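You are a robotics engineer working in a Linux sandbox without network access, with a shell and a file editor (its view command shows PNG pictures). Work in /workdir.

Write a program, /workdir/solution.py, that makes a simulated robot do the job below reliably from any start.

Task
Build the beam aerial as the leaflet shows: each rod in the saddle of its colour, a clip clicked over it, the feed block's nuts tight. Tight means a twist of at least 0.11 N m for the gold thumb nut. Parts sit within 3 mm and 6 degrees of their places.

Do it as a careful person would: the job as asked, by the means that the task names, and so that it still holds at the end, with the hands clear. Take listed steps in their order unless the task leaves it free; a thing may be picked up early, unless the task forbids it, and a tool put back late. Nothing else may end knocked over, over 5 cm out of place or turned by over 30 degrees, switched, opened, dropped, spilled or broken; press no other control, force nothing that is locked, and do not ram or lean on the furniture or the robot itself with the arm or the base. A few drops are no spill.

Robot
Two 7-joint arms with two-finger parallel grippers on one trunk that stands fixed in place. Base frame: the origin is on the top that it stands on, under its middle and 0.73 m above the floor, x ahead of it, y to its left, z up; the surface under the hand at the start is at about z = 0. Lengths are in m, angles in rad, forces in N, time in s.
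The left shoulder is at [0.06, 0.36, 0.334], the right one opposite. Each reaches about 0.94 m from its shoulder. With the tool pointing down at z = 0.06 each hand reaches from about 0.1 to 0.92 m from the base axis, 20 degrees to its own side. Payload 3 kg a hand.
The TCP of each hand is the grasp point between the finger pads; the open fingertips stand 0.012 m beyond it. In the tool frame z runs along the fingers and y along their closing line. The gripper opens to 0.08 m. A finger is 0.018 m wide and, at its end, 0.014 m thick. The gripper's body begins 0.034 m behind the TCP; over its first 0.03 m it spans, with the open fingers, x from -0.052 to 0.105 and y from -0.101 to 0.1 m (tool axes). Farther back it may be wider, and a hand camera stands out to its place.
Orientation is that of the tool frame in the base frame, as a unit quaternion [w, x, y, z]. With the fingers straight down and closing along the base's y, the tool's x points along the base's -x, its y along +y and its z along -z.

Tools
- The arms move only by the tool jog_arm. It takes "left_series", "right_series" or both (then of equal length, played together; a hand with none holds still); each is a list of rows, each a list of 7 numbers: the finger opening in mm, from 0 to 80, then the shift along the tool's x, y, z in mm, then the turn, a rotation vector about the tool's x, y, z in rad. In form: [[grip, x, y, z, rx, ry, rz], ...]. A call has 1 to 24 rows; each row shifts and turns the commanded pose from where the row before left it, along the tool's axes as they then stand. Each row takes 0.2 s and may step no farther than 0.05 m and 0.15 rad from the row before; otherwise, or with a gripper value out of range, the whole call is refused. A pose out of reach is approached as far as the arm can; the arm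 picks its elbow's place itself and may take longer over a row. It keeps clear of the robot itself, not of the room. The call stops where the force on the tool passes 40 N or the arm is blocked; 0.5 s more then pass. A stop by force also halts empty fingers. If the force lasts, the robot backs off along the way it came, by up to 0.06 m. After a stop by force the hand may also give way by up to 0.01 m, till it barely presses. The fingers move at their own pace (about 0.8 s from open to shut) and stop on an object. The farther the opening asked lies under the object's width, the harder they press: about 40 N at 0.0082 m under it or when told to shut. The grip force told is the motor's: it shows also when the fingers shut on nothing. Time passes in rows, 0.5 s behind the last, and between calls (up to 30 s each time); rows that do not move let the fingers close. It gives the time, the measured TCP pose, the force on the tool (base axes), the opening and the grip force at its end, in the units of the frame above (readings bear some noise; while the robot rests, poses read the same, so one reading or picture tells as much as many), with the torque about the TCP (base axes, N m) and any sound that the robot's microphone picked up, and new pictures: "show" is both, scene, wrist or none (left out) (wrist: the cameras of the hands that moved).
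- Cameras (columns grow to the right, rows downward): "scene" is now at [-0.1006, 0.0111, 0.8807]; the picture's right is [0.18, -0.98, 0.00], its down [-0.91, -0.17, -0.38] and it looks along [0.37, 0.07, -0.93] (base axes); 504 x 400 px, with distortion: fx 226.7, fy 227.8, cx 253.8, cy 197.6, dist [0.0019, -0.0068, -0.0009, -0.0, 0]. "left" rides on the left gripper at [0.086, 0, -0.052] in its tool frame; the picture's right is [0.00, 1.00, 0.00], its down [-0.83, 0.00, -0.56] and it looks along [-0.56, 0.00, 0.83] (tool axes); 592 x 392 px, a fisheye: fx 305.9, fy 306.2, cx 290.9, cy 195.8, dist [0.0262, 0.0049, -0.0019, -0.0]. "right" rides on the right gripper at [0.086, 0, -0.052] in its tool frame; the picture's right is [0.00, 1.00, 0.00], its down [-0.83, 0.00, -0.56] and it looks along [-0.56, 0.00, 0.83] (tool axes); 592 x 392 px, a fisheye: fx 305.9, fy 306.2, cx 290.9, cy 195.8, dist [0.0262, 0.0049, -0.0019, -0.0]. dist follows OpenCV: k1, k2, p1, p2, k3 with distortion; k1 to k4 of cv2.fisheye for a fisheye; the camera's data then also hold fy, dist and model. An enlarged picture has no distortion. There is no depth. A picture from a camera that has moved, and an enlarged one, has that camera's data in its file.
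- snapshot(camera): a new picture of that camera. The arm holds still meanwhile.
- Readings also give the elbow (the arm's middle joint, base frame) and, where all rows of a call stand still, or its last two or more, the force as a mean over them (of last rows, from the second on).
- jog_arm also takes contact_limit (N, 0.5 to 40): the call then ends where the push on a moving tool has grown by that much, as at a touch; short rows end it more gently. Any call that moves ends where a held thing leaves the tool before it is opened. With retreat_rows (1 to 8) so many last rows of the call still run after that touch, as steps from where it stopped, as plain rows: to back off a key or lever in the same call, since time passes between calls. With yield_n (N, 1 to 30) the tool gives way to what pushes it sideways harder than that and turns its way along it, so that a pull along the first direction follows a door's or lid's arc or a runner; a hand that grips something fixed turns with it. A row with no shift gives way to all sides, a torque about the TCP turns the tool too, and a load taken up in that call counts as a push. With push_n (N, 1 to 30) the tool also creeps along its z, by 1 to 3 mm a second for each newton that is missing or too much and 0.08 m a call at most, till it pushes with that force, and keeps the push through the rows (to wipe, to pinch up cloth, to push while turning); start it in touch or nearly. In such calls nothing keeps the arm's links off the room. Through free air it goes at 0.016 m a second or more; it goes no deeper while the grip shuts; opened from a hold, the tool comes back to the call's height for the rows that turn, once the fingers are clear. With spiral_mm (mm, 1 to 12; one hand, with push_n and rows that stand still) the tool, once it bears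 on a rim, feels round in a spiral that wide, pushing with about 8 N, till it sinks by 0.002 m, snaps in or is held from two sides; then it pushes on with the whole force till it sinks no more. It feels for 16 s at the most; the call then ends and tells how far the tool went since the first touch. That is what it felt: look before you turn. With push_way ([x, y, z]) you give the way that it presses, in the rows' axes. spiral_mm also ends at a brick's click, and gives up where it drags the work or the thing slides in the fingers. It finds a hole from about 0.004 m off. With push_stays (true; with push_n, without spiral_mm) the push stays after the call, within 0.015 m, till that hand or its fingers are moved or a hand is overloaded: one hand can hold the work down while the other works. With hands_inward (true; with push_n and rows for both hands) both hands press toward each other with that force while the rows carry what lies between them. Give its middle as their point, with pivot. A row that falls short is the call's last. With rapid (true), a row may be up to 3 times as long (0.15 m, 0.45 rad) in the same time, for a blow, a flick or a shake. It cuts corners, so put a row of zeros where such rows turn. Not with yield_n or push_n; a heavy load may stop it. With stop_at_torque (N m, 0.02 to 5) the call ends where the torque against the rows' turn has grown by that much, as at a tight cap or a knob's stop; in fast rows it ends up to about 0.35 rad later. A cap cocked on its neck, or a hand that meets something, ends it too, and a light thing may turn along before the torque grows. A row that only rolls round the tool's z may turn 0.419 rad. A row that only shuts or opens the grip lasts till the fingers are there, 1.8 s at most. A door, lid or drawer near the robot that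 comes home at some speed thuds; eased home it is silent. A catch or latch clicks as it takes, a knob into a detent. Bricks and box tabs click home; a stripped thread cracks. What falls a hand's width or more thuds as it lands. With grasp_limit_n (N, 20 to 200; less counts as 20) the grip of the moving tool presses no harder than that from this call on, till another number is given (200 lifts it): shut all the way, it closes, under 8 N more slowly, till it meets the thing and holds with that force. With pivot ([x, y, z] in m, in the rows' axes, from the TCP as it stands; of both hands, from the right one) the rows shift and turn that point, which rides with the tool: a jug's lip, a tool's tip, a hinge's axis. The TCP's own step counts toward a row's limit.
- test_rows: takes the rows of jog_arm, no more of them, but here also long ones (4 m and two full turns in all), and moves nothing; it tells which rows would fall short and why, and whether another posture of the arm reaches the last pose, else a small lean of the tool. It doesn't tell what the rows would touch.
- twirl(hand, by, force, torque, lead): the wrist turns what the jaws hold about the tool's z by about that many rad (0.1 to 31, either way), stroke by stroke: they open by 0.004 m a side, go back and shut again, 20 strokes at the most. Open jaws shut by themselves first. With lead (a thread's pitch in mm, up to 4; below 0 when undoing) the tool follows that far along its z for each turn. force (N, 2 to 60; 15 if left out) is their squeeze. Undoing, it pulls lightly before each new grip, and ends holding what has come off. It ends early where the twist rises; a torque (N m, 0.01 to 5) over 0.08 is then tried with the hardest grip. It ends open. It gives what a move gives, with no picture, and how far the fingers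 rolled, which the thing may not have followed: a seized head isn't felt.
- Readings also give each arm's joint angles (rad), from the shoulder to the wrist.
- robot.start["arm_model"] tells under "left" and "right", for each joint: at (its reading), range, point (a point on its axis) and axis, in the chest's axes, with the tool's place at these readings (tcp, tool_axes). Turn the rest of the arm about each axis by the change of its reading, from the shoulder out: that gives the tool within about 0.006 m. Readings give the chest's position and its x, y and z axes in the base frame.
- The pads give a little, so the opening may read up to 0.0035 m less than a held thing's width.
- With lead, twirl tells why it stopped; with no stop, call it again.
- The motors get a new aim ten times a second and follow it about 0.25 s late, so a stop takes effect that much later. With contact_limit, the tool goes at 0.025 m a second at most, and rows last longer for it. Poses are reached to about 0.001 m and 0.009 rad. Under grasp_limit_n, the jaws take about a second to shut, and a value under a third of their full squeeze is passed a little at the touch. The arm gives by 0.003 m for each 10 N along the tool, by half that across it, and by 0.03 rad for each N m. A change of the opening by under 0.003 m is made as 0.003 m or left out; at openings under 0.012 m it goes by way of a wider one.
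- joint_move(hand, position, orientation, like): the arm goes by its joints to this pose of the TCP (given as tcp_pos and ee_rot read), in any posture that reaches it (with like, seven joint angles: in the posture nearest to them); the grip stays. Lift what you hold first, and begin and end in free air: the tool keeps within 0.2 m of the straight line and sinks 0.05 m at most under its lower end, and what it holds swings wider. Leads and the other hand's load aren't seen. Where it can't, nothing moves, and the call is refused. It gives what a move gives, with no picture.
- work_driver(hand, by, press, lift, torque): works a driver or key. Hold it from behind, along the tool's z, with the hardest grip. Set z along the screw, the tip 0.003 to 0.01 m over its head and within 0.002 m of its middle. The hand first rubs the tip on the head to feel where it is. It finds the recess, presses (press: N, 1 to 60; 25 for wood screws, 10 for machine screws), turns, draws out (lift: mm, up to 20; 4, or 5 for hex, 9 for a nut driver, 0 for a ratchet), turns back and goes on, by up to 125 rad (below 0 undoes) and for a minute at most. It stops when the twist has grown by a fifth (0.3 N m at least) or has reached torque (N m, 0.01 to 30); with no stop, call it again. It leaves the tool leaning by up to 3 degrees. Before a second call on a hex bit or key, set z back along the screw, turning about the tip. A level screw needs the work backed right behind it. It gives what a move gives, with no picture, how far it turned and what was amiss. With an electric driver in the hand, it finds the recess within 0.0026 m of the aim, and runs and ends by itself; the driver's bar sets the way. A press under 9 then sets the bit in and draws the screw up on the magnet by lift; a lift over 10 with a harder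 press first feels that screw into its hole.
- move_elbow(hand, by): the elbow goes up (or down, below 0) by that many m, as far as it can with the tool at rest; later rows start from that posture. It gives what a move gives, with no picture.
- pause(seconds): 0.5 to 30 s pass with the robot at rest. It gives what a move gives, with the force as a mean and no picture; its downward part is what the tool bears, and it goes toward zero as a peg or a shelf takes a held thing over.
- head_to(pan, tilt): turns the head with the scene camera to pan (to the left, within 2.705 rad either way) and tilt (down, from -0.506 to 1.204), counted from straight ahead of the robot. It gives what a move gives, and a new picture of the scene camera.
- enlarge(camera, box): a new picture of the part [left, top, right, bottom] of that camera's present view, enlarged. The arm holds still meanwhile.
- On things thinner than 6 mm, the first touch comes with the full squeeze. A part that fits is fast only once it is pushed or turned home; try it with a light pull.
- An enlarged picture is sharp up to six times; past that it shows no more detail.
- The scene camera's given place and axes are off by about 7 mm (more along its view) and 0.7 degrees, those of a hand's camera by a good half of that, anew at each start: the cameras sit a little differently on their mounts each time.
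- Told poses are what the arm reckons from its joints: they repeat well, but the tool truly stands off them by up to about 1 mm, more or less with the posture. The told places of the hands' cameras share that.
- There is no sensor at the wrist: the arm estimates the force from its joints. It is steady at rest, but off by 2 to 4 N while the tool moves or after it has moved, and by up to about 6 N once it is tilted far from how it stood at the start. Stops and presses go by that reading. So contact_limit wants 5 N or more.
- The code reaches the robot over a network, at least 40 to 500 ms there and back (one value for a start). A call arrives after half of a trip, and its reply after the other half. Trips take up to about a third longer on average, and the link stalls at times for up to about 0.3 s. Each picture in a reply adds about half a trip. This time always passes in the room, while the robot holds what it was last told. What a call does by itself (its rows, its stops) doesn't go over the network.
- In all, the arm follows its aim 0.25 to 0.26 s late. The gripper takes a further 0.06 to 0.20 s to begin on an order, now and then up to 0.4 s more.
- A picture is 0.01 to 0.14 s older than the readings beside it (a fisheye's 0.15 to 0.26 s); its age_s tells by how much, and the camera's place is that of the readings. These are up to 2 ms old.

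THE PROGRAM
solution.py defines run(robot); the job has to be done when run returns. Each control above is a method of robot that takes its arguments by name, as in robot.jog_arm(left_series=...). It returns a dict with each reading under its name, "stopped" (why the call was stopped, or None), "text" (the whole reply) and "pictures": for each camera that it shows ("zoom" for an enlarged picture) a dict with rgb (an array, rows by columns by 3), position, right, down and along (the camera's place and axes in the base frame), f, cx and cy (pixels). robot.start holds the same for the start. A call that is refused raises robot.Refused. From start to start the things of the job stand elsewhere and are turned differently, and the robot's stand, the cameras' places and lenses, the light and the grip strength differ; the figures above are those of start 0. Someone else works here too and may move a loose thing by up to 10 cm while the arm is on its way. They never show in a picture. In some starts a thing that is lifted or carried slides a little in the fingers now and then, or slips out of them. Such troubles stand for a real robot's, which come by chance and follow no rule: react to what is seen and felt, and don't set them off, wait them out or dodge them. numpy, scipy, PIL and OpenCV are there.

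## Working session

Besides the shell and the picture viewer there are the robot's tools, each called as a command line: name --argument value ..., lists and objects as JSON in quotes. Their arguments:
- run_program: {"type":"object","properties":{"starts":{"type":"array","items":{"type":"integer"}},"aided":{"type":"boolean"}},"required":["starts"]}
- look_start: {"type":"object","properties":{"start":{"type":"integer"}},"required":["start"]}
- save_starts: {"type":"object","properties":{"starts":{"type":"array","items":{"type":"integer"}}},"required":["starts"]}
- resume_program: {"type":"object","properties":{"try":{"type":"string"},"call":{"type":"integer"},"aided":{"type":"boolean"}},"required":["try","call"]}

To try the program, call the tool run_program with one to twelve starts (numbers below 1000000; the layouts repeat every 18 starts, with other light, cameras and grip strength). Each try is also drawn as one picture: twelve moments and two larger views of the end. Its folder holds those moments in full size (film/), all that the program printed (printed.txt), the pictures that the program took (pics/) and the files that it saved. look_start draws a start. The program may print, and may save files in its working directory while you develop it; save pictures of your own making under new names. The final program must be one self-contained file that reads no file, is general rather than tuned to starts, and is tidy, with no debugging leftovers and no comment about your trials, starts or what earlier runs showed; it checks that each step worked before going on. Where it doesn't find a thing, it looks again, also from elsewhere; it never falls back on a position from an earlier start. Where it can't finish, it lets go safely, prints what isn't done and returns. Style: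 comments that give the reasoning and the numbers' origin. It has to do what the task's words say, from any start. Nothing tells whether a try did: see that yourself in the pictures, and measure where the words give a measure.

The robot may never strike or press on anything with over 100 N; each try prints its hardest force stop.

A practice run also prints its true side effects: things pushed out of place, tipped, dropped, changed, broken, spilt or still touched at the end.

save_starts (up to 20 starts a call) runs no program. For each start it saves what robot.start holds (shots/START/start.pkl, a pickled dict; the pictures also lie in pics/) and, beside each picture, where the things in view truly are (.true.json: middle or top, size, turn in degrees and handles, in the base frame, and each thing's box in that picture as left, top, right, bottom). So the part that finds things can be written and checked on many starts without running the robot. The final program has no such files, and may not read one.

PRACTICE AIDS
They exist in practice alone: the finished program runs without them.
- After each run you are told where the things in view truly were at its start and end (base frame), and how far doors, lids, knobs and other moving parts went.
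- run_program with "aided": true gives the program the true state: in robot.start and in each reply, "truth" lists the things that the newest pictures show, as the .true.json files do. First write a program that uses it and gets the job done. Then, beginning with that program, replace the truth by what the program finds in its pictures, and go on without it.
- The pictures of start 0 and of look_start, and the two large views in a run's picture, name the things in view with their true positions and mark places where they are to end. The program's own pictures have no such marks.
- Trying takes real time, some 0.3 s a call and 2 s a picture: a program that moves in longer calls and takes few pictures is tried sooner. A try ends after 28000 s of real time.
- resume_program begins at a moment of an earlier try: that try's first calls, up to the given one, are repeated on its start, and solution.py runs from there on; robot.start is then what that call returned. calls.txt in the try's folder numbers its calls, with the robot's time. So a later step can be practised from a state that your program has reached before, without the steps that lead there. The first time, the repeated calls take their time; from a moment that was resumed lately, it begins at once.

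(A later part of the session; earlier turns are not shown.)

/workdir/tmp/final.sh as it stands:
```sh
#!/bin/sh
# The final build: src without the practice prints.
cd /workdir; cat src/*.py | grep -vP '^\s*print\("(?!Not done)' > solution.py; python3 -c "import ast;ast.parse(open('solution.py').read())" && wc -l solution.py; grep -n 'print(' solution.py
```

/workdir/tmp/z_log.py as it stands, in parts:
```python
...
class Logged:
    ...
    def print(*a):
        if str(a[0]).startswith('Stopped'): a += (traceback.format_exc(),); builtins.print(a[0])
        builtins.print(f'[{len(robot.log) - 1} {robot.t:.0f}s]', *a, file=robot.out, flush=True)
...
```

```bash
cd /workdir; sed -n 2130,2640p solution.py
```

```text
            spread = [2 * MM] * 3 + [1.5 * DEG, 15 * DEG, 1.5 * DEG]
            for roll in range(-90, 90, 20) if kind == "block" else (-30, 0, 30):
                fitted, shares = T @ turn(y=roll * DEG), []
                for view in sorted(views, key=lambda view: view.scale(T[:3, 3]))[-3:]:
                    fitted, share = fit(view, SHAPES[kind], fitted, spread, T[:3, :3], things)
                    shares.append(share)
                if np.mean(shares) > best[0] and not overlaps(kind, fitted, things):
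                    best = np.mean(shares), fitted
        if best[0] > 0.62:  # A true find scores 0.7 or more, a false one up to 0.55.
            self.room.parts.append(Part(kind, best[1]))

    def gather(self, survey, arm=None):
        """Notes the missing parts that the survey shows: by their colours, and failing that, by
        knots of edges. Gives the cells that it shows clearly."""
        bench = self.bench
        bench.note_top(survey)
        self.glimpses.append((survey.view, survey.table))
        for kind in filter(self.missing, ("block", *COLOURS) if len(self.glimpses) > 1 else ()):
            self.find_aloft(kind)

        def on_bench(places):
            return list(places[self.within_reach(places) & bench.top[bench.index(places)]])

        for kind, (stuff, size) in MARKS.items():
            if not self.missing(kind):
                continue
            blobs = on_bench(survey.blobs(stuff, 0.01, size))
            if kind in COLOURS:  # A blob may be a rod's tip, with the hub hidden.
                blobs += [(a + b) / 2 for a, b in itertools.combinations(blobs[:6], 2)
                          if abs(norm(a - b) - (ROD_LENGTH[kind] - 14) * MM) < 0.01]
            self.take_finds(survey, arm, kind, blobs[:24], 0.4 * size)
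        for kind in filter(self.missing, MARKS):
            self.take_finds(survey, arm, kind, on_bench(survey.knots(0.008))[:24], 0.02)
        bench.note_clutter(survey)
        return distance_to(~bench.shown(survey)) > 0.02

    def all_found(self):
        return not any(self.missing(kind) for kind in MARKS)

    def best_stand(self, odds):
        """The arm, and its posture, whose camera has most of the odds in view; and those cells."""
        room, some = self.room, odds > 0.02 * odds.max()
        some[1::2] = some[:, 1::2] = False
        cells, stands = self.bench.cells[some] + 0.008 * UP, []
        walls = [([BOOM_ROOM], room.boom), (SHAPES["leaflet"], room.leaflet)]
        spots = self.bench.cells[30:135:10, 30:175:10][self.bench.top[30:135:10, 30:175:10]]
        for spot, yaw in itertools.product(spots[spots[:, 0] > 0.08], range(0, 360, 45)):
            T = downward(spot + 0.19 * UP, yaw * DEG)
            view = self.arms[0].camera_at(T)
            near = np.nonzero((norm(cells - view.eye) < 0.4) & view.shows(view.project(cells), 25))[0]
            rays = view.eye + np.linspace(0.3, 0.95, 5)[:, None, None] * (cells[near] - view.eye)
            near = near[~hidden(view.eye, cells[near], walls) & (capsule_gap(rays, *room.trunk).min(0) > 0)]
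            stands.append((odds[some][near].sum(), T, cells[near]))
        choices = []
        for gain, T, cells in sorted(stands, key=lambda stand: -stand[0]):
            if not gain or (choices and gain < 0.7 * max(choice[0] for choice in choices)):
                break
            for arm in self.arms:
                found = arm.viewpoint(T, spare=0.15)
                if found and found[0] < 1.5:
                    choices.append((gain * (0.75 if arm.stands_at(arm.park) else 1), arm, found[1], cells))
        return max(choices, key=lambda choice: choice[0])[1:] if choices else None

    def comb(self, odds, views, found):
        """Looks with the hands' cameras where the odds of a find are best, till found()."""
        odds = odds * self.within_reach(self.bench.cells)
        for _ in range(views):
            stand = None if found() else self.best_stand(odds)
            if stand is None:
                return
            arm, joints, cells = stand
            odds[cKDTree(cells).query(self.bench.cells, distance_upper_bound=0.03)[0] < 1] *= 0.3
            try:
                arm.travel(joints)
            except Setback:
                continue
            odds[self.gather(self.survey(arm.look(), arm), arm)] *= 0.05

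    def search(self, found, near=None):
        """Looks for missing parts till found(): first near a place, if one is given; then from the
        head; then with the hands, above all where the head doesn't see."""
        for arm in self.arms:
            if not found() and not arm.stands_at(arm.park) and self.bench:
                arm.rise()
                self.gather(self.survey(arm.look(), arm), arm)
        if near is not None:
            self.comb(np.exp(-0.5 * (norm((self.bench.cells - near)[..., :2]) / 0.08) ** 2), 2, found)
        if not found():
            seen = self.overview()
            odds = np.exp(-0.5 * (norm(self.bench.cells - self.room.boom[:3, 3]) / 0.25) ** 2)
            self.comb(odds * np.where(seen, 0.03, 1), 14, found)

    def examine(self, arm, part):
        """Measures a loose part from close by. One that isn't there is struck off the list."""
        kind, expected = part.kind, part.pose
        survey = self.close_up(arm, kind, expected, part)
        if aloft(expected):  # About 0.7 of its outline is borne out if it is there.
            T, share = refit(survey.view, kind, expected, survey.blockers)
            worth = share - 0.25
        else:
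            # Of a part that is mostly hidden only the edges can tell. On the bench, over 0.75 of
            # its outline is borne out if it is there, and up to 0.6 by chance.
            T, share = fit(survey.view, SHAPES[kind], expected, level_spread(4 * MM, 8 * DEG),
                           blockers=survey.blockers)
            finds = (1.5 * (share - 0.47), T), identify(survey, kind, expected[:3, 3], 0.014, expected)
            worth, T = max(finds, key=lambda found: found[0])
        if worth < 0.8 * SURE:
            self.strike_off(part)
            raise Setback(f"the {kind} part isn't where it was seen")
        part.pose = T

    def check_rods(self):
        """A last look from the head. A knock to the aerial would show at its long rods, and one that is out
        of its place no longer counts as built: by the 6 degrees allowed, or by the 3 mm allowed and the 3 mm
        (about a pixel) that the head can be out by from this far."""
        room = self.room
        self.turn_head(0, 1.2)
        view = self.mosaic()
        boom = fit(view, SHAPES["boom"], room.boom, level_spread(4 * MM, DEG), blockers=room.solids()[:-2])[0]
        for rod in [part for part in room.parts if part.seat and part.kind in COLOURS]:
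            should = boom @ rod.seat.pose
            T, share = fit(view, SHAPES[rod.kind], should, level_spread(4 * MM, 12 * DEG),
                           blockers=room.solids(rod))
            distance, angle = apart(T, should)
            if share < 0.4 or distance > 6 * MM or angle > 6 * DEG:
                rod.seat = None

    def strike_off(self, part):
        self.room.parts.remove(part)
        self.phantoms.append((part.kind, part.pose[:3, 3]))


# ----------------------------------------------------------------------------------------
# The job.
# ----------------------------------------------------------------------------------------

TOUCH = 6  # N; the force reading wanders by up to 4 N while the tool moves
# How high a part is held over its seat for a look: 8 mm or more over the studs or walls.
LOOK_LIFT = {"block": 0.034, "nut": 0.022, "clip": 0.024, **dict.fromkeys(COLOURS, 0.02)}
# How far over its seat a part comes to rest by itself: a nut on the thread, a clip on its catches.
FIRST_TOUCH = {"block": 0.0, "nut": 5.3 * MM, "clip": 1 * MM, **dict.fromkeys(COLOURS, 0.0)}
PITCH = 0.8  # mm; the studs are M5
TWIST = 0.16  # N m; the 0.11 asked for, and a margin for the wrist's estimate


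def pose_error(kind, A, B):
    """The distance and angle between two poses of a part; a nut's turn doesn't count."""
    distance, angle = apart(A, B)
    return distance, np.arccos(min(1.0, A[:3, 2] @ B[:3, 2])) if kind == "nut" else angle


class Job:
    def __init__(self, robot):
        self.robot = robot
        chest = pose(robot.start["chest position"], np.array(robot.start["chest axes"]).T)
        self.room = Room({hand: Chain(robot.start["arm_model"][hand], chest) for hand in HANDS})
        self.arms = [Arm(robot, hand, self.room) for hand in HANDS]
        self.arms[0].other, self.arms[1].other = self.arms[::-1]
        self.sight = Sight(robot, self.room, self.arms)
        self.failures = []  # the arm and the tool's pose, wherever one didn't get through
        self.shifted = []  # the seat and the part, whenever one was moved aside to get at another
        self.last_place = None  # where a part that goes missing was last
        self.known = 0  # how many parts were known after the latest search

    def prepare(self):
        """Gets the arms out of the way, calibrates the cameras and finds the parts."""
        self.sight.find_fixtures()
        for arm in self.arms:
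            arm.choose_park()
        self.park()
        self.sight.turn_head(0, 1.2)
        self.sight.find_fixtures()
        for arm in self.arms:
            self.sight.calibrate_hand(arm)
        mean = (self.arms[0].boom + self.arms[1].boom) / 2
        self.room.boom = pose(mean[:3, 3] * [1, 1, 0], bearing(mean[:3, 0]) * UP)
        self.sight.search(self.sight.all_found)
        self.known = len(self.room.parts)

    def park(self):
        """The arm that is farther out to its side goes first, to make way for the other."""
        for arm in sorted(self.arms, key=lambda arm: -arm.tcp[1, 3] * arm.chain.shoulder[1]):
            arm.retire()

    # Choosing the next move.

    def barred(self, arm, T):
        gaps = [apart(T, tried) for other, tried in self.failures if other is arm]
        return sum(distance < 0.012 and angle < 10 * DEG for distance, angle in gaps) >= 2

    def planner(self, part, seat=None):
        seat = seat or part.seat or next(
            seat for seat in SEATS if seat.kind == part.kind and not self.room.built(seat))
        return Planner(self.room, self.arms, self.sight.bench, self.barred, part, seat)

    def move_towards(self, seat, parts):
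        """The move that gets one of the parts farthest on its way to the seat."""
        goal = self.room.boom @ seat.pose
        # One that lies on the seat already leaves no room there for another.
        parts = [part for part in parts if norm((part.pose - goal)[:3, 3]) < 0.012] or parts
        parts = sorted(parts, key=lambda part: (-round(part.pose[2, 2]), norm((part.pose - goal)[:3, 3])))
        planners = [self.planner(part, seat) for part in parts]
        ways = Planner.fitting_move, Planner.tipping_move, Planner.clearing_move
        return next(filter(None, (way(planner) for way, planner in itertools.product(ways, planners))), None)

    def forget(self, near=None):
        """Strikes loose parts off the list so that they are looked for anew: all, or those within
        the hand's reach of one."""
        for part in self.room.loose():
            if near is None or norm((part.pose - near.pose)[:3, 3]) < 0.1:
                self.room.parts.remove(part)

    def find_lost(self):
        """Looks for parts that have gone missing at once, since they may lie in a hand's way."""
        if len(self.room.parts) < self.known:
            self.sight.search(lambda: len(self.room.parts) >= self.known, self.last_place)
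        self.known = len(self.room.parts)

    def move_aside(self, part):
        """Moves a part to open bench, upright if that can be done in the same go. Tells whether
        there was a way to."""
        def plan():
            planner = self.planner(part)
            return planner.tipping_move() or planner.clearing_move()

        return self.attempt(plan) or self.rake_out(part)

    def rake_out(self, target):
        """Sweeps a hemmed-in part out with a rod: with a loose one if there is any, or else with
        the last that has no clip on yet. Tells whether there was a way to."""
        room = self.room
        if aloft(target.pose) or room.leeway(target.pose[:3, 3]) > 0.08:
            return False
        unclipped = [room.built(seat.needs) for seat in SEATS[::-1]
                     if seat.kind == "clip" and not room.built(seat)]
        rods = [part for part in room.loose() + unclipped
                if part and part.kind in COLOURS and part is not target]
        return any(self.attempt(lambda: self.planner(rod).raking_move(target)) for rod in rods[:4])

    def attempt(self, plan, seat=None):
        """Carries out the move that plan() gives, and tells whether there was one."""
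        move = plan()
        if move:
            self.carry_out(move, plan, seat)
        return bool(move)

    def clear_the_way(self, seat):
        """Moves out one part that the growing aerial would shut in. Tells whether there was one."""
        for part in self.room.loose():
            if part.kind != seat.kind and part.tries < 2:
                part.tries += 1
                if self.planner(part).gets_shut_in() and self.move_aside(part):
                    return True
                part.tries = 2
        return False

    def advance(self, seat):
        """Makes one move for the seat's sake."""
        room = self.room
        if not room.loose(seat.kind):
            self.sight.search(lambda: room.loose(seat.kind))
        if not room.loose(seat.kind):
            self.forget()  # It may have been taken for another part, or for a phantom.
            self.sight.phantoms.clear()
            raise Setback("the part isn't to be found", 4)
        move = self.move_towards(seat, room.loose(seat.kind))
        if move:
            return self.carry_out(move, lambda: self.move_towards(seat, [move.part]), seat)
        wanted = cKDTree(np.vstack([carry(part.pose, SKINS[part.kind]) for part in room.loose(seat.kind)]))
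        others = [(wanted.query(carry(part.pose, SKINS[part.kind]))[0].min(), part)
                  for part in room.loose() if part.kind != seat.kind]
        for distance, part in sorted(others, key=lambda pair: pair[0]):
            if distance < 0.12 and (seat, part) not in self.shifted:
                self.shifted.append((seat, part))
                if self.move_aside(part):
                    return
        if any(self.rake_out(part) for part in room.loose(seat.kind)):
            return
        self.failures.clear()
        for part in room.loose(seat.kind):
            self.last_place = part.pose[:3, 3]
            self.sight.strike_off(part)
        raise Setback("neither hand can get at the part", 3)

    # Carrying a move out.

    def carry_out(self, move, replan, seat):
        """Looks at the part from above it, plans anew from that, and moves it."""
        part = move.part
        self.last_place = part.pose[:3, 3]
        for _ in range(3):
            arm = move.arm
            try:
                arm.travel(move.joints)
                self.sight.examine(arm, part)
            except Setback:
                self.failures += [(arm, move.grasp.tool)] * (1 if arm.is_near(move.way_in[-1]) else 2)
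                raise
            move = replan()
            if not move:
                raise Setback("seen from close by, the part lies too awkwardly")
            arm = move.arm
            if arm.is_near(move.way_in[-1]) and np.abs(arm.joints - move.joints).max() < 0.6:
                break
        else:
            arm.travel(move.joints)
        self.take_hold(move)
        if part.kind == "nut" and aloft(part.pose):  # It has caught on its thread and won't lift off.
            return self.fasten(arm, seat, move.seated)
        self.lift(move)
        over_origin = arm.joints
        try:
            if move.sweep:
                self.rake(arm, move.sweep)
            arm.travel(move.next_joints)
            if move.seated is None:
                self.set_down(arm, move.way_down, move.way_off, move.rest, move.grasp.opening)
            else:
                self.lower_into_seat(arm, seat, move.seated)
                self.fasten(arm, seat, move.seated)
        except Setback:
            self.last_place = arm.tcp[:3, 3]
            if arm.load:
                self.failures.append((arm, move.way_down[0] if move.seated is None else
                                      self.room.boom @ move.seated @ inverse(move.grasp.grip)))
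                arm.travel(over_origin)
                self.set_down(arm, move.way_out, move.way_in, move.grasp.gripped, move.grasp.opening)
            elif move.seated is not None and part not in self.room.parts:
                over_seat = shift(z=FIRST_TOUCH[part.kind]) @ arm.boom @ move.seated
                if norm((arm.tcp @ arm.grip - over_seat)[:2, 3]) < 0.005:  # It may have fallen onto it.
                    self.room.parts.append(Part(part.kind, over_seat))
            raise

    def rake(self, arm, sweep):
        """Wherever the sweep ends, its target has to be looked for afterwards."""
        arm.travel(sweep.joints)
        self.room.parts.remove(sweep.target)
        self.last_place = sweep.end
        passed = [*sweep.way_in[::-1], DIP @ sweep.arc[0], *sweep.arc]
        arm.go(*passed, step=0.012, contact_limit=TOUCH + 4)
        if arm.arrived:
            arm.go(*sweep.way_out, step=0.02)
            return
        self.failures += [(arm, sweep.arc[0])] * 2
        reached = np.argmin([norm((arm.tcp - T)[:3, 3]) for T in passed])
        arm.go(*passed[:max(1, reached)][::-1], step=0.012)

    def descend(self, arm, way):
        """Goes down a way: briskly while the hand is 12 mm clear of everything, and then
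        feeling for a touch. Gives the distance by which it fell short."""
        way = [arm.aim, *way[::-1]]
        steps = [T for A, B in zip(way, way[1:]) for T in between(A, B, 0.012, 0.1)]
        cloud = self.room.cloud(arm.load)

        def clear(T):
            points = carry(T, arm.outline())
            return points[:, 2].min() > 0.014 and cloud.query(points)[0].min() > 0.012 and hand_gap(
                T, max(arm.width, arm.opening), cloud.data[cloud.query_ball_point(T[:3, 3], 0.17)]) > 0.012

        brisk = len(list(itertools.takewhile(clear, steps[:-1])))
        if brisk:
            arm.go(*steps[:brisk - 1][1::2], steps[brisk - 1])
        if arm.arrived:
            arm.go(*steps[brisk:], step=0.012, contact_limit=TOUCH + 2)
        return norm((arm.tcp - steps[-1])[:3, 3])

    def withdraw(self, arm, way):
        """Goes up a way from wherever the tool is on it."""
        arm.go(*[T for T in way[1:-1] if T[2, 3] > arm.tcp[2, 3]], way[-1], step=0.02)

    def take_hold(self, move):
        arm, part, grasp = move.arm, move.part, move.grasp
        self.sight.glimpses.clear()
        arm.sounds = ""
        arm.jaws(grasp.opening)
        if self.descend(arm, move.way_in) > 3 * MM:
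            # A touch means that things lie otherwise than thought; without one, it is the arm
            # that can't get there.
            self.failures += [(arm, grasp.tool)] * (1 if arm.stopped else 2)
            if arm.stopped:
                self.forget(near=part)
            self.withdraw(arm, move.way_in)
            raise Setback("the hand didn't get down to the part")
        arm.jaws(0)
        # The pads give by up to 3.5 mm. Any hold will do just to move the part.
        exact = move.seated is not None or grasp.down is not grasp.tool
        if arm.width < 2 * MM or (exact and not -3.5 * MM < arm.width - grasp.width < 1.5 * MM):
            self.failures.append((arm, grasp.tool))
            arm.jaws(min(0.08, max(grasp.opening, arm.width + 4 * MM)))
            self.withdraw(arm, move.way_in)
            raise Setback("the jaws didn't shut on the part as they should")
        arm.load, arm.grip = part, inverse(arm.tcp) @ grasp.gripped
        part.held, part.seat = True, None
        arm.grip[1, 3] = grasp.grip[1, 3]  # The jaws centre the part.

    def lift(self, move):
        arm, grasp, (low, out, high) = move.arm, move.grasp, move.way_out
        if np.abs(out - low).max() > 1e-6:
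            arm.go(low, out, step=0.01, contact_limit=TOUCH + 4)
            if not arm.arrived:
                self.failures += [(arm, grasp.tool)] * 2
                self.release(arm, arm.tcp @ arm.grip, grasp.opening)
                arm.rise()
                raise Setback("the part caught on something")
        arm.go(high, step=0.02)
        arm.rise()

    def release(self, arm, T, opening):
        part, arm.load = arm.load, None
        part.held, part.pose = False, T
        arm.jaws(opening)
        return part

    def set_down(self, arm, way_down, way_off, rest, opening):
        """Lets go only once the bench is felt. The last of the way is slow, or it would knock."""
        short = self.descend(arm, [shift(z=3 * MM) @ way_down[0], *way_down[1:]])
        if short > 6 * MM and not arm.stopped:
            raise Setback("the hand didn't get down to the bench")
        if arm.arrived:
            arm.go(shift(z=-12 * MM) @ arm.aim, step=1.2 * MM, contact_limit=TOUCH)
        if arm.arrived:
            raise Setback("there is no bench under the part")
        part = self.release(arm, rest, opening)
        part.tries = 2
        part.halts.append(rest[:3, 3])
        self.withdraw(arm, way_off)

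    # Building a part in.

    def look_at_seat(self, arm, seat, *poses):
        """An enlarged picture of the seat and of its part at these poses, and the boom's pose
        in it. Errors of the camera and the arm then cancel between the boom and the part."""
        corners = CORNERS[seat.kind].clip(-0.045, 0.045)
        deck = carry(arm.boom @ seat.pose, [(x, y, -0.012) for x in (-0.03, 0.03) for y in (-0.02, 0.02)])
        view = arm.look(np.vstack([deck] + [carry(T, 1.15 * corners) for T in poses]))
        blockers = self.room.solids()[:-2] + arm.solids() + [(SHAPES[seat.kind], poses[0])]
        T, share = fit(view, SHAPES["boom"], arm.boom, [2.5 * MM, 2.5 * MM, 0.8 * MM, 0, 0, 0.5 * DEG],
                       blockers=blockers)
        return view, T if share > 0.35 else arm.boom

    def measure_grip(self, arm, view, planned):
        """Finds the held part in the picture. It may have slid or turned between the pads."""
        kind, axes, blockers = arm.load.kind, arm.tcp[:3, :3], arm.solids()
        near = [2.5 * MM, 1.5 * MM, 0.8 * MM, 1 * DEG, 3 * DEG, 1 * DEG * (kind != "nut")]
        T, share = fit(view, SHAPES[kind], arm.tcp @ arm.grip, near, axes, blockers)
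        slid = arm.tcp @ arm.grip
        for spread in ([10 * MM, 1.5 * MM, 8 * MM, 0, 20 * DEG, 0], near):
            slid, slid_share = fit(view, SHAPES[kind], slid, spread, axes, blockers)
        if slid_share > share + 0.05:
            T, share = slid, slid_share
        arm.grip = inverse(arm.tcp) @ T
        if share < 0.45 or arm.grip[:3, 2] @ planned[:3, 2] < np.cos(14 * DEG):
            raise Setback("the part sits badly in the fingers")

    def in_place(self, arm, view, part, boom):
        """Checks in the picture that a built part sits well within the 3 mm and 6 degrees that are
        allowed. If it doesn't, it has to be looked for anew."""
        kind, should = part.kind, boom @ inverse(self.room.boom) @ part.pose
        blockers = self.room.solids(part) + arm.solids()
        blockers += [(SHAPES[arm.load.kind], arm.tcp @ arm.grip)] if arm.load else []
        T, share = refit(view, kind, should, blockers)
        distance, angle = pose_error(kind, T, should)
        if share < 0.4 or distance > 2.5 * MM or angle > 5 * DEG:
            self.room.parts.remove(part)
            raise Setback(f"the {part.seat.name} isn't in its place")

    def align(self, arm, seat, seated):
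        """Holds the part over its seat and corrects that by sight. Gives the tool's pose with the
        part home."""
        goal, planned = arm.boom @ seated @ inverse(arm.grip), arm.grip
        for _ in range(4):
            arm.go(shift(z=LOOK_LIFT[seat.kind]) @ goal, step=0.012, contact_limit=TOUCH + 2)
            view, boom = self.look_at_seat(arm, seat, arm.tcp @ arm.grip)
            self.measure_grip(arm, view, planned)
            if seat.kind == "clip":
                self.in_place(arm, view, self.room.built(seat.needs), boom)
            before, goal = goal, boom @ seated @ inverse(arm.grip)
            distance, angle = apart(before, goal)
            if distance < 2.5 * MM and angle < 2.5 * DEG:
                return goal
        raise Setback("the part doesn't keep still in the fingers")

    def lower_into_seat(self, arm, seat, seated):
        """Lowers the part till it bears on its seat; if it lands on a rim, feels round for the way in."""
        for attempt in range(3):
            goal = self.align(arm, seat, seated)
            # The tool stands a little off its aim, and keeps doing so on the way down.
            aim = pose((arm.aim - arm.tcp)[:3, 3]) @ goal
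            touch = FIRST_TOUCH[seat.kind]
            arm.go(shift(z=LOOK_LIFT[seat.kind] - 2 * MM) @ aim, shift(z=touch - 4 * MM) @ aim,
                   step=2 * MM, contact_limit=TOUCH)
            height = (arm.tcp - goal)[2, 3] - touch
            if height > 2 * MM and attempt:
                height = (arm.press(10, spiral_mm=3) - goal)[2, 3] - touch
            if height < 2 * MM:
                return goal
            arm.go(shift(z=LOOK_LIFT[seat.kind] - height - touch) @ arm.aim, step=0.01)
        raise Setback("the part doesn't go into its seat")

    def click(self, arm):
        """Push fits take up to 30 N. This one may have snapped at the first touch already."""
        for force in (16, 23, 30):
            arm.press(force)
            if "snap" in arm.sounds.split("pop")[-1]:
                return
        raise Setback("the clip doesn't click")

    def tighten(self, arm, seated):
        """Turns the nut till the twist is reached, and tells whether it was. The thread is 5.3 mm
        long, which is 42 rad. The tool creeps by up to 0.6 mm for each rad and would slip off the
        nut; so it is put back onto it every 8 rad."""
```

```bash
cd /workdir; for f in src/*.py; do echo "$f: $(head -c 40 $f | head -3 | tr '\n' '|')"; done; grep -n "^EDGE" -B3 src/*.py
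```

```text
src/a_head.py: """Builds the beam aerial in the leaflet
src/b_shapes.py: |# -------------------------------------
src/c_view.py: |# -------------------------------------
src/d_fit.py: |EDGE = 0.07  # Grain changes the log co
src/e_match.py: ||# ------------------------------------
src/g_chain.py: ||# ------------------------------------
src/h_room.py: ||# ------------------------------------
src/i_arm.py: ||# ------------------------------------
src/j_plan.py: ||# ------------------------------------
src/k_sight.py: ||# ------------------------------------
src/m_job.py: ||# ------------------------------------
src/d_fit.py-1-
src/d_fit.py:2:EDGE = 0.07  # Grain changes the log colour by about 0.02, a true edge by 0.1 or more.
```

```bash
cd /workdir; sed -i '1i\\' src/d_fit.py; tmp/final.sh; grep -n "^EDGE" -B4 solution.py; sed -n 2640,2720p solution.py; python3 - <<'E'
import ast,re,collections
s=open('/workdir/solution.py').read()
t=ast.parse(s)
names=collections.Counter(re.findall(r'[A-Za-z_][A-Za-z_0-9]*',s))
for n in ast.walk(t):
    if isinstance(n,(ast.FunctionDef,ast.ClassDef)) and names[n.name]<2: print('unused',n.name)
    if isinstance(n,ast.Name) and isinstance(n.ctx,ast.Store) and names[n.id]<2: print('unused var',n.id,n.lineno)
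    if isinstance(n,ast.Attribute) and isinstance(n.ctx,ast.Store) and names[n.attr]<2: print('unused attr',n.attr,n.lineno)
for f in ast.walk(t):
    if isinstance(f,ast.FunctionDef):
        st={x.id for x in ast.walk(f) if isinstance(x,ast.Name) and isinstance(x.ctx,ast.Store)}|{a.arg for a in f.args.args}
        ld={x.id for x in ast.walk(f) if isinstance(x,ast.Name) and isinstance(x.ctx,ast.Load)}
        u=st-ld-{'_','self'}
        if u: print(f.name,u)
print(re.findall(r'(?i).*\b(?:trial|start \d|run \d|earlier run|debug|todo)\b.*',s))
E
```

```text
2717 solution.py
2699:                print(f"{seat.name}: {setback}")
2715:            print(f"Stopped: {trouble}")
2717:    print("Not done: " + ", ".join(undone) if undone else "The aerial is built.")
387-    normals *= np.where((normals * outward).sum(1) < 0, -1, 1)[:, None]
388-    return points, normals, outline
389-
390-
391:EDGE = 0.07  # Grain changes the log colour by about 0.02, a true edge by 0.1 or more.
        long, which is 42 rad. The tool creeps by up to 0.6 mm for each rad and would slip off the
        nut; so it is put back onto it every 8 rad."""
        start, opening = arm.tcp, arm.width + PLAY
        thread = (start @ arm.grip - arm.boom @ seated)[2, 3]
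        for rolled in range(8, 80, 8):
            reply = arm.note(self.robot.twirl(hand=arm.hand, by=8, force=25, torque=TWIST, lead=PITCH))
            arm.aim = arm.tcp
            if "torque asked for" in reply["text"]:
                return True
            if arm.width < opening - 4 * MM:
                arm.jaws(opening)
            upright = pose(turn=np.cross(arm.tcp[:3, 2], start[:3, 2])) @ arm.tcp
            depth = min(thread, rolled / (2 * np.pi) * PITCH * MM)
            arm.go(pose(start[:3, 3] - depth * UP, upright[:3, :3]), step=2 * MM, opening=opening,
                   contact_limit=TOUCH)
        return False

    def fasten(self, arm, seat, seated):
        """Clicks or screws a part that is on its seat home, lets go, and checks it."""
        opening, fast = arm.width + PLAY, True
        if seat.kind == "clip":
            self.click(arm)
        if seat.kind == "nut":
            part, arm.load = arm.load, None
            fast = self.tighten(arm, seated)
            arm.load = part
        part = self.release(arm, self.room.boom @ seated, opening)
        part.seat = seat
        arm.go(shift(z=0.045) @ arm.aim, step=0.015)
        view, boom = self.look_at_seat(arm, seat, arm.boom @ seated)
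        self.in_place(arm, view, part, boom)
        if not fast:
            part.seat = None
            raise Setback("the nut doesn't get tight")

    # The whole.

    def empty_hands(self):
        """As a last resort, sets down what a hand still holds on whatever is under it."""
        for arm in self.arms:
            if arm.load:
                arm.go(shift(z=-arm.tcp[2, 3]) @ arm.aim, step=0.012, contact_limit=TOUCH)
                self.last_place = arm.tcp[:3, 3]
                self.room.parts.remove(self.release(arm, arm.tcp @ arm.grip, min(0.08, arm.width + PLAY)))
                arm.rise()

    def build(self):
        """Works through the leaflet in its order, and goes back to a step that has come undone."""
        trouble = dict.fromkeys(SEATS, 0.0)
        while seat := next((seat for seat in SEATS if not self.room.built(seat)), None):
            if trouble[seat] > 22:
                raise Setback(f"the {seat.name} can't be built in")
            trouble[seat] += 0.25  # so that no step can go on for ever
            try:
                self.empty_hands()
                self.find_lost()
                if not self.clear_the_way(seat):
                    self.advance(seat)
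            except Setback as setback:
                print(f"{seat.name}: {setback}")
                trouble[seat] += setback.weight

    def assemble(self):
        self.prepare()
        self.build()
        self.park()
        self.sight.check_rods()


def run(robot):
    job = Job(robot)
    for stage in (job.assemble, job.empty_hands, job.park):
        try:
            stage()
        except Exception as trouble:  # Whatever it is, the hands still have to let go and get clear.
            print(f"Stopped: {trouble}")
    undone = [seat.name for seat in SEATS if not job.room.built(seat)]
    print("Not done: " + ", ".join(undone) if undone else "The aerial is built.")
unused run
[]
```

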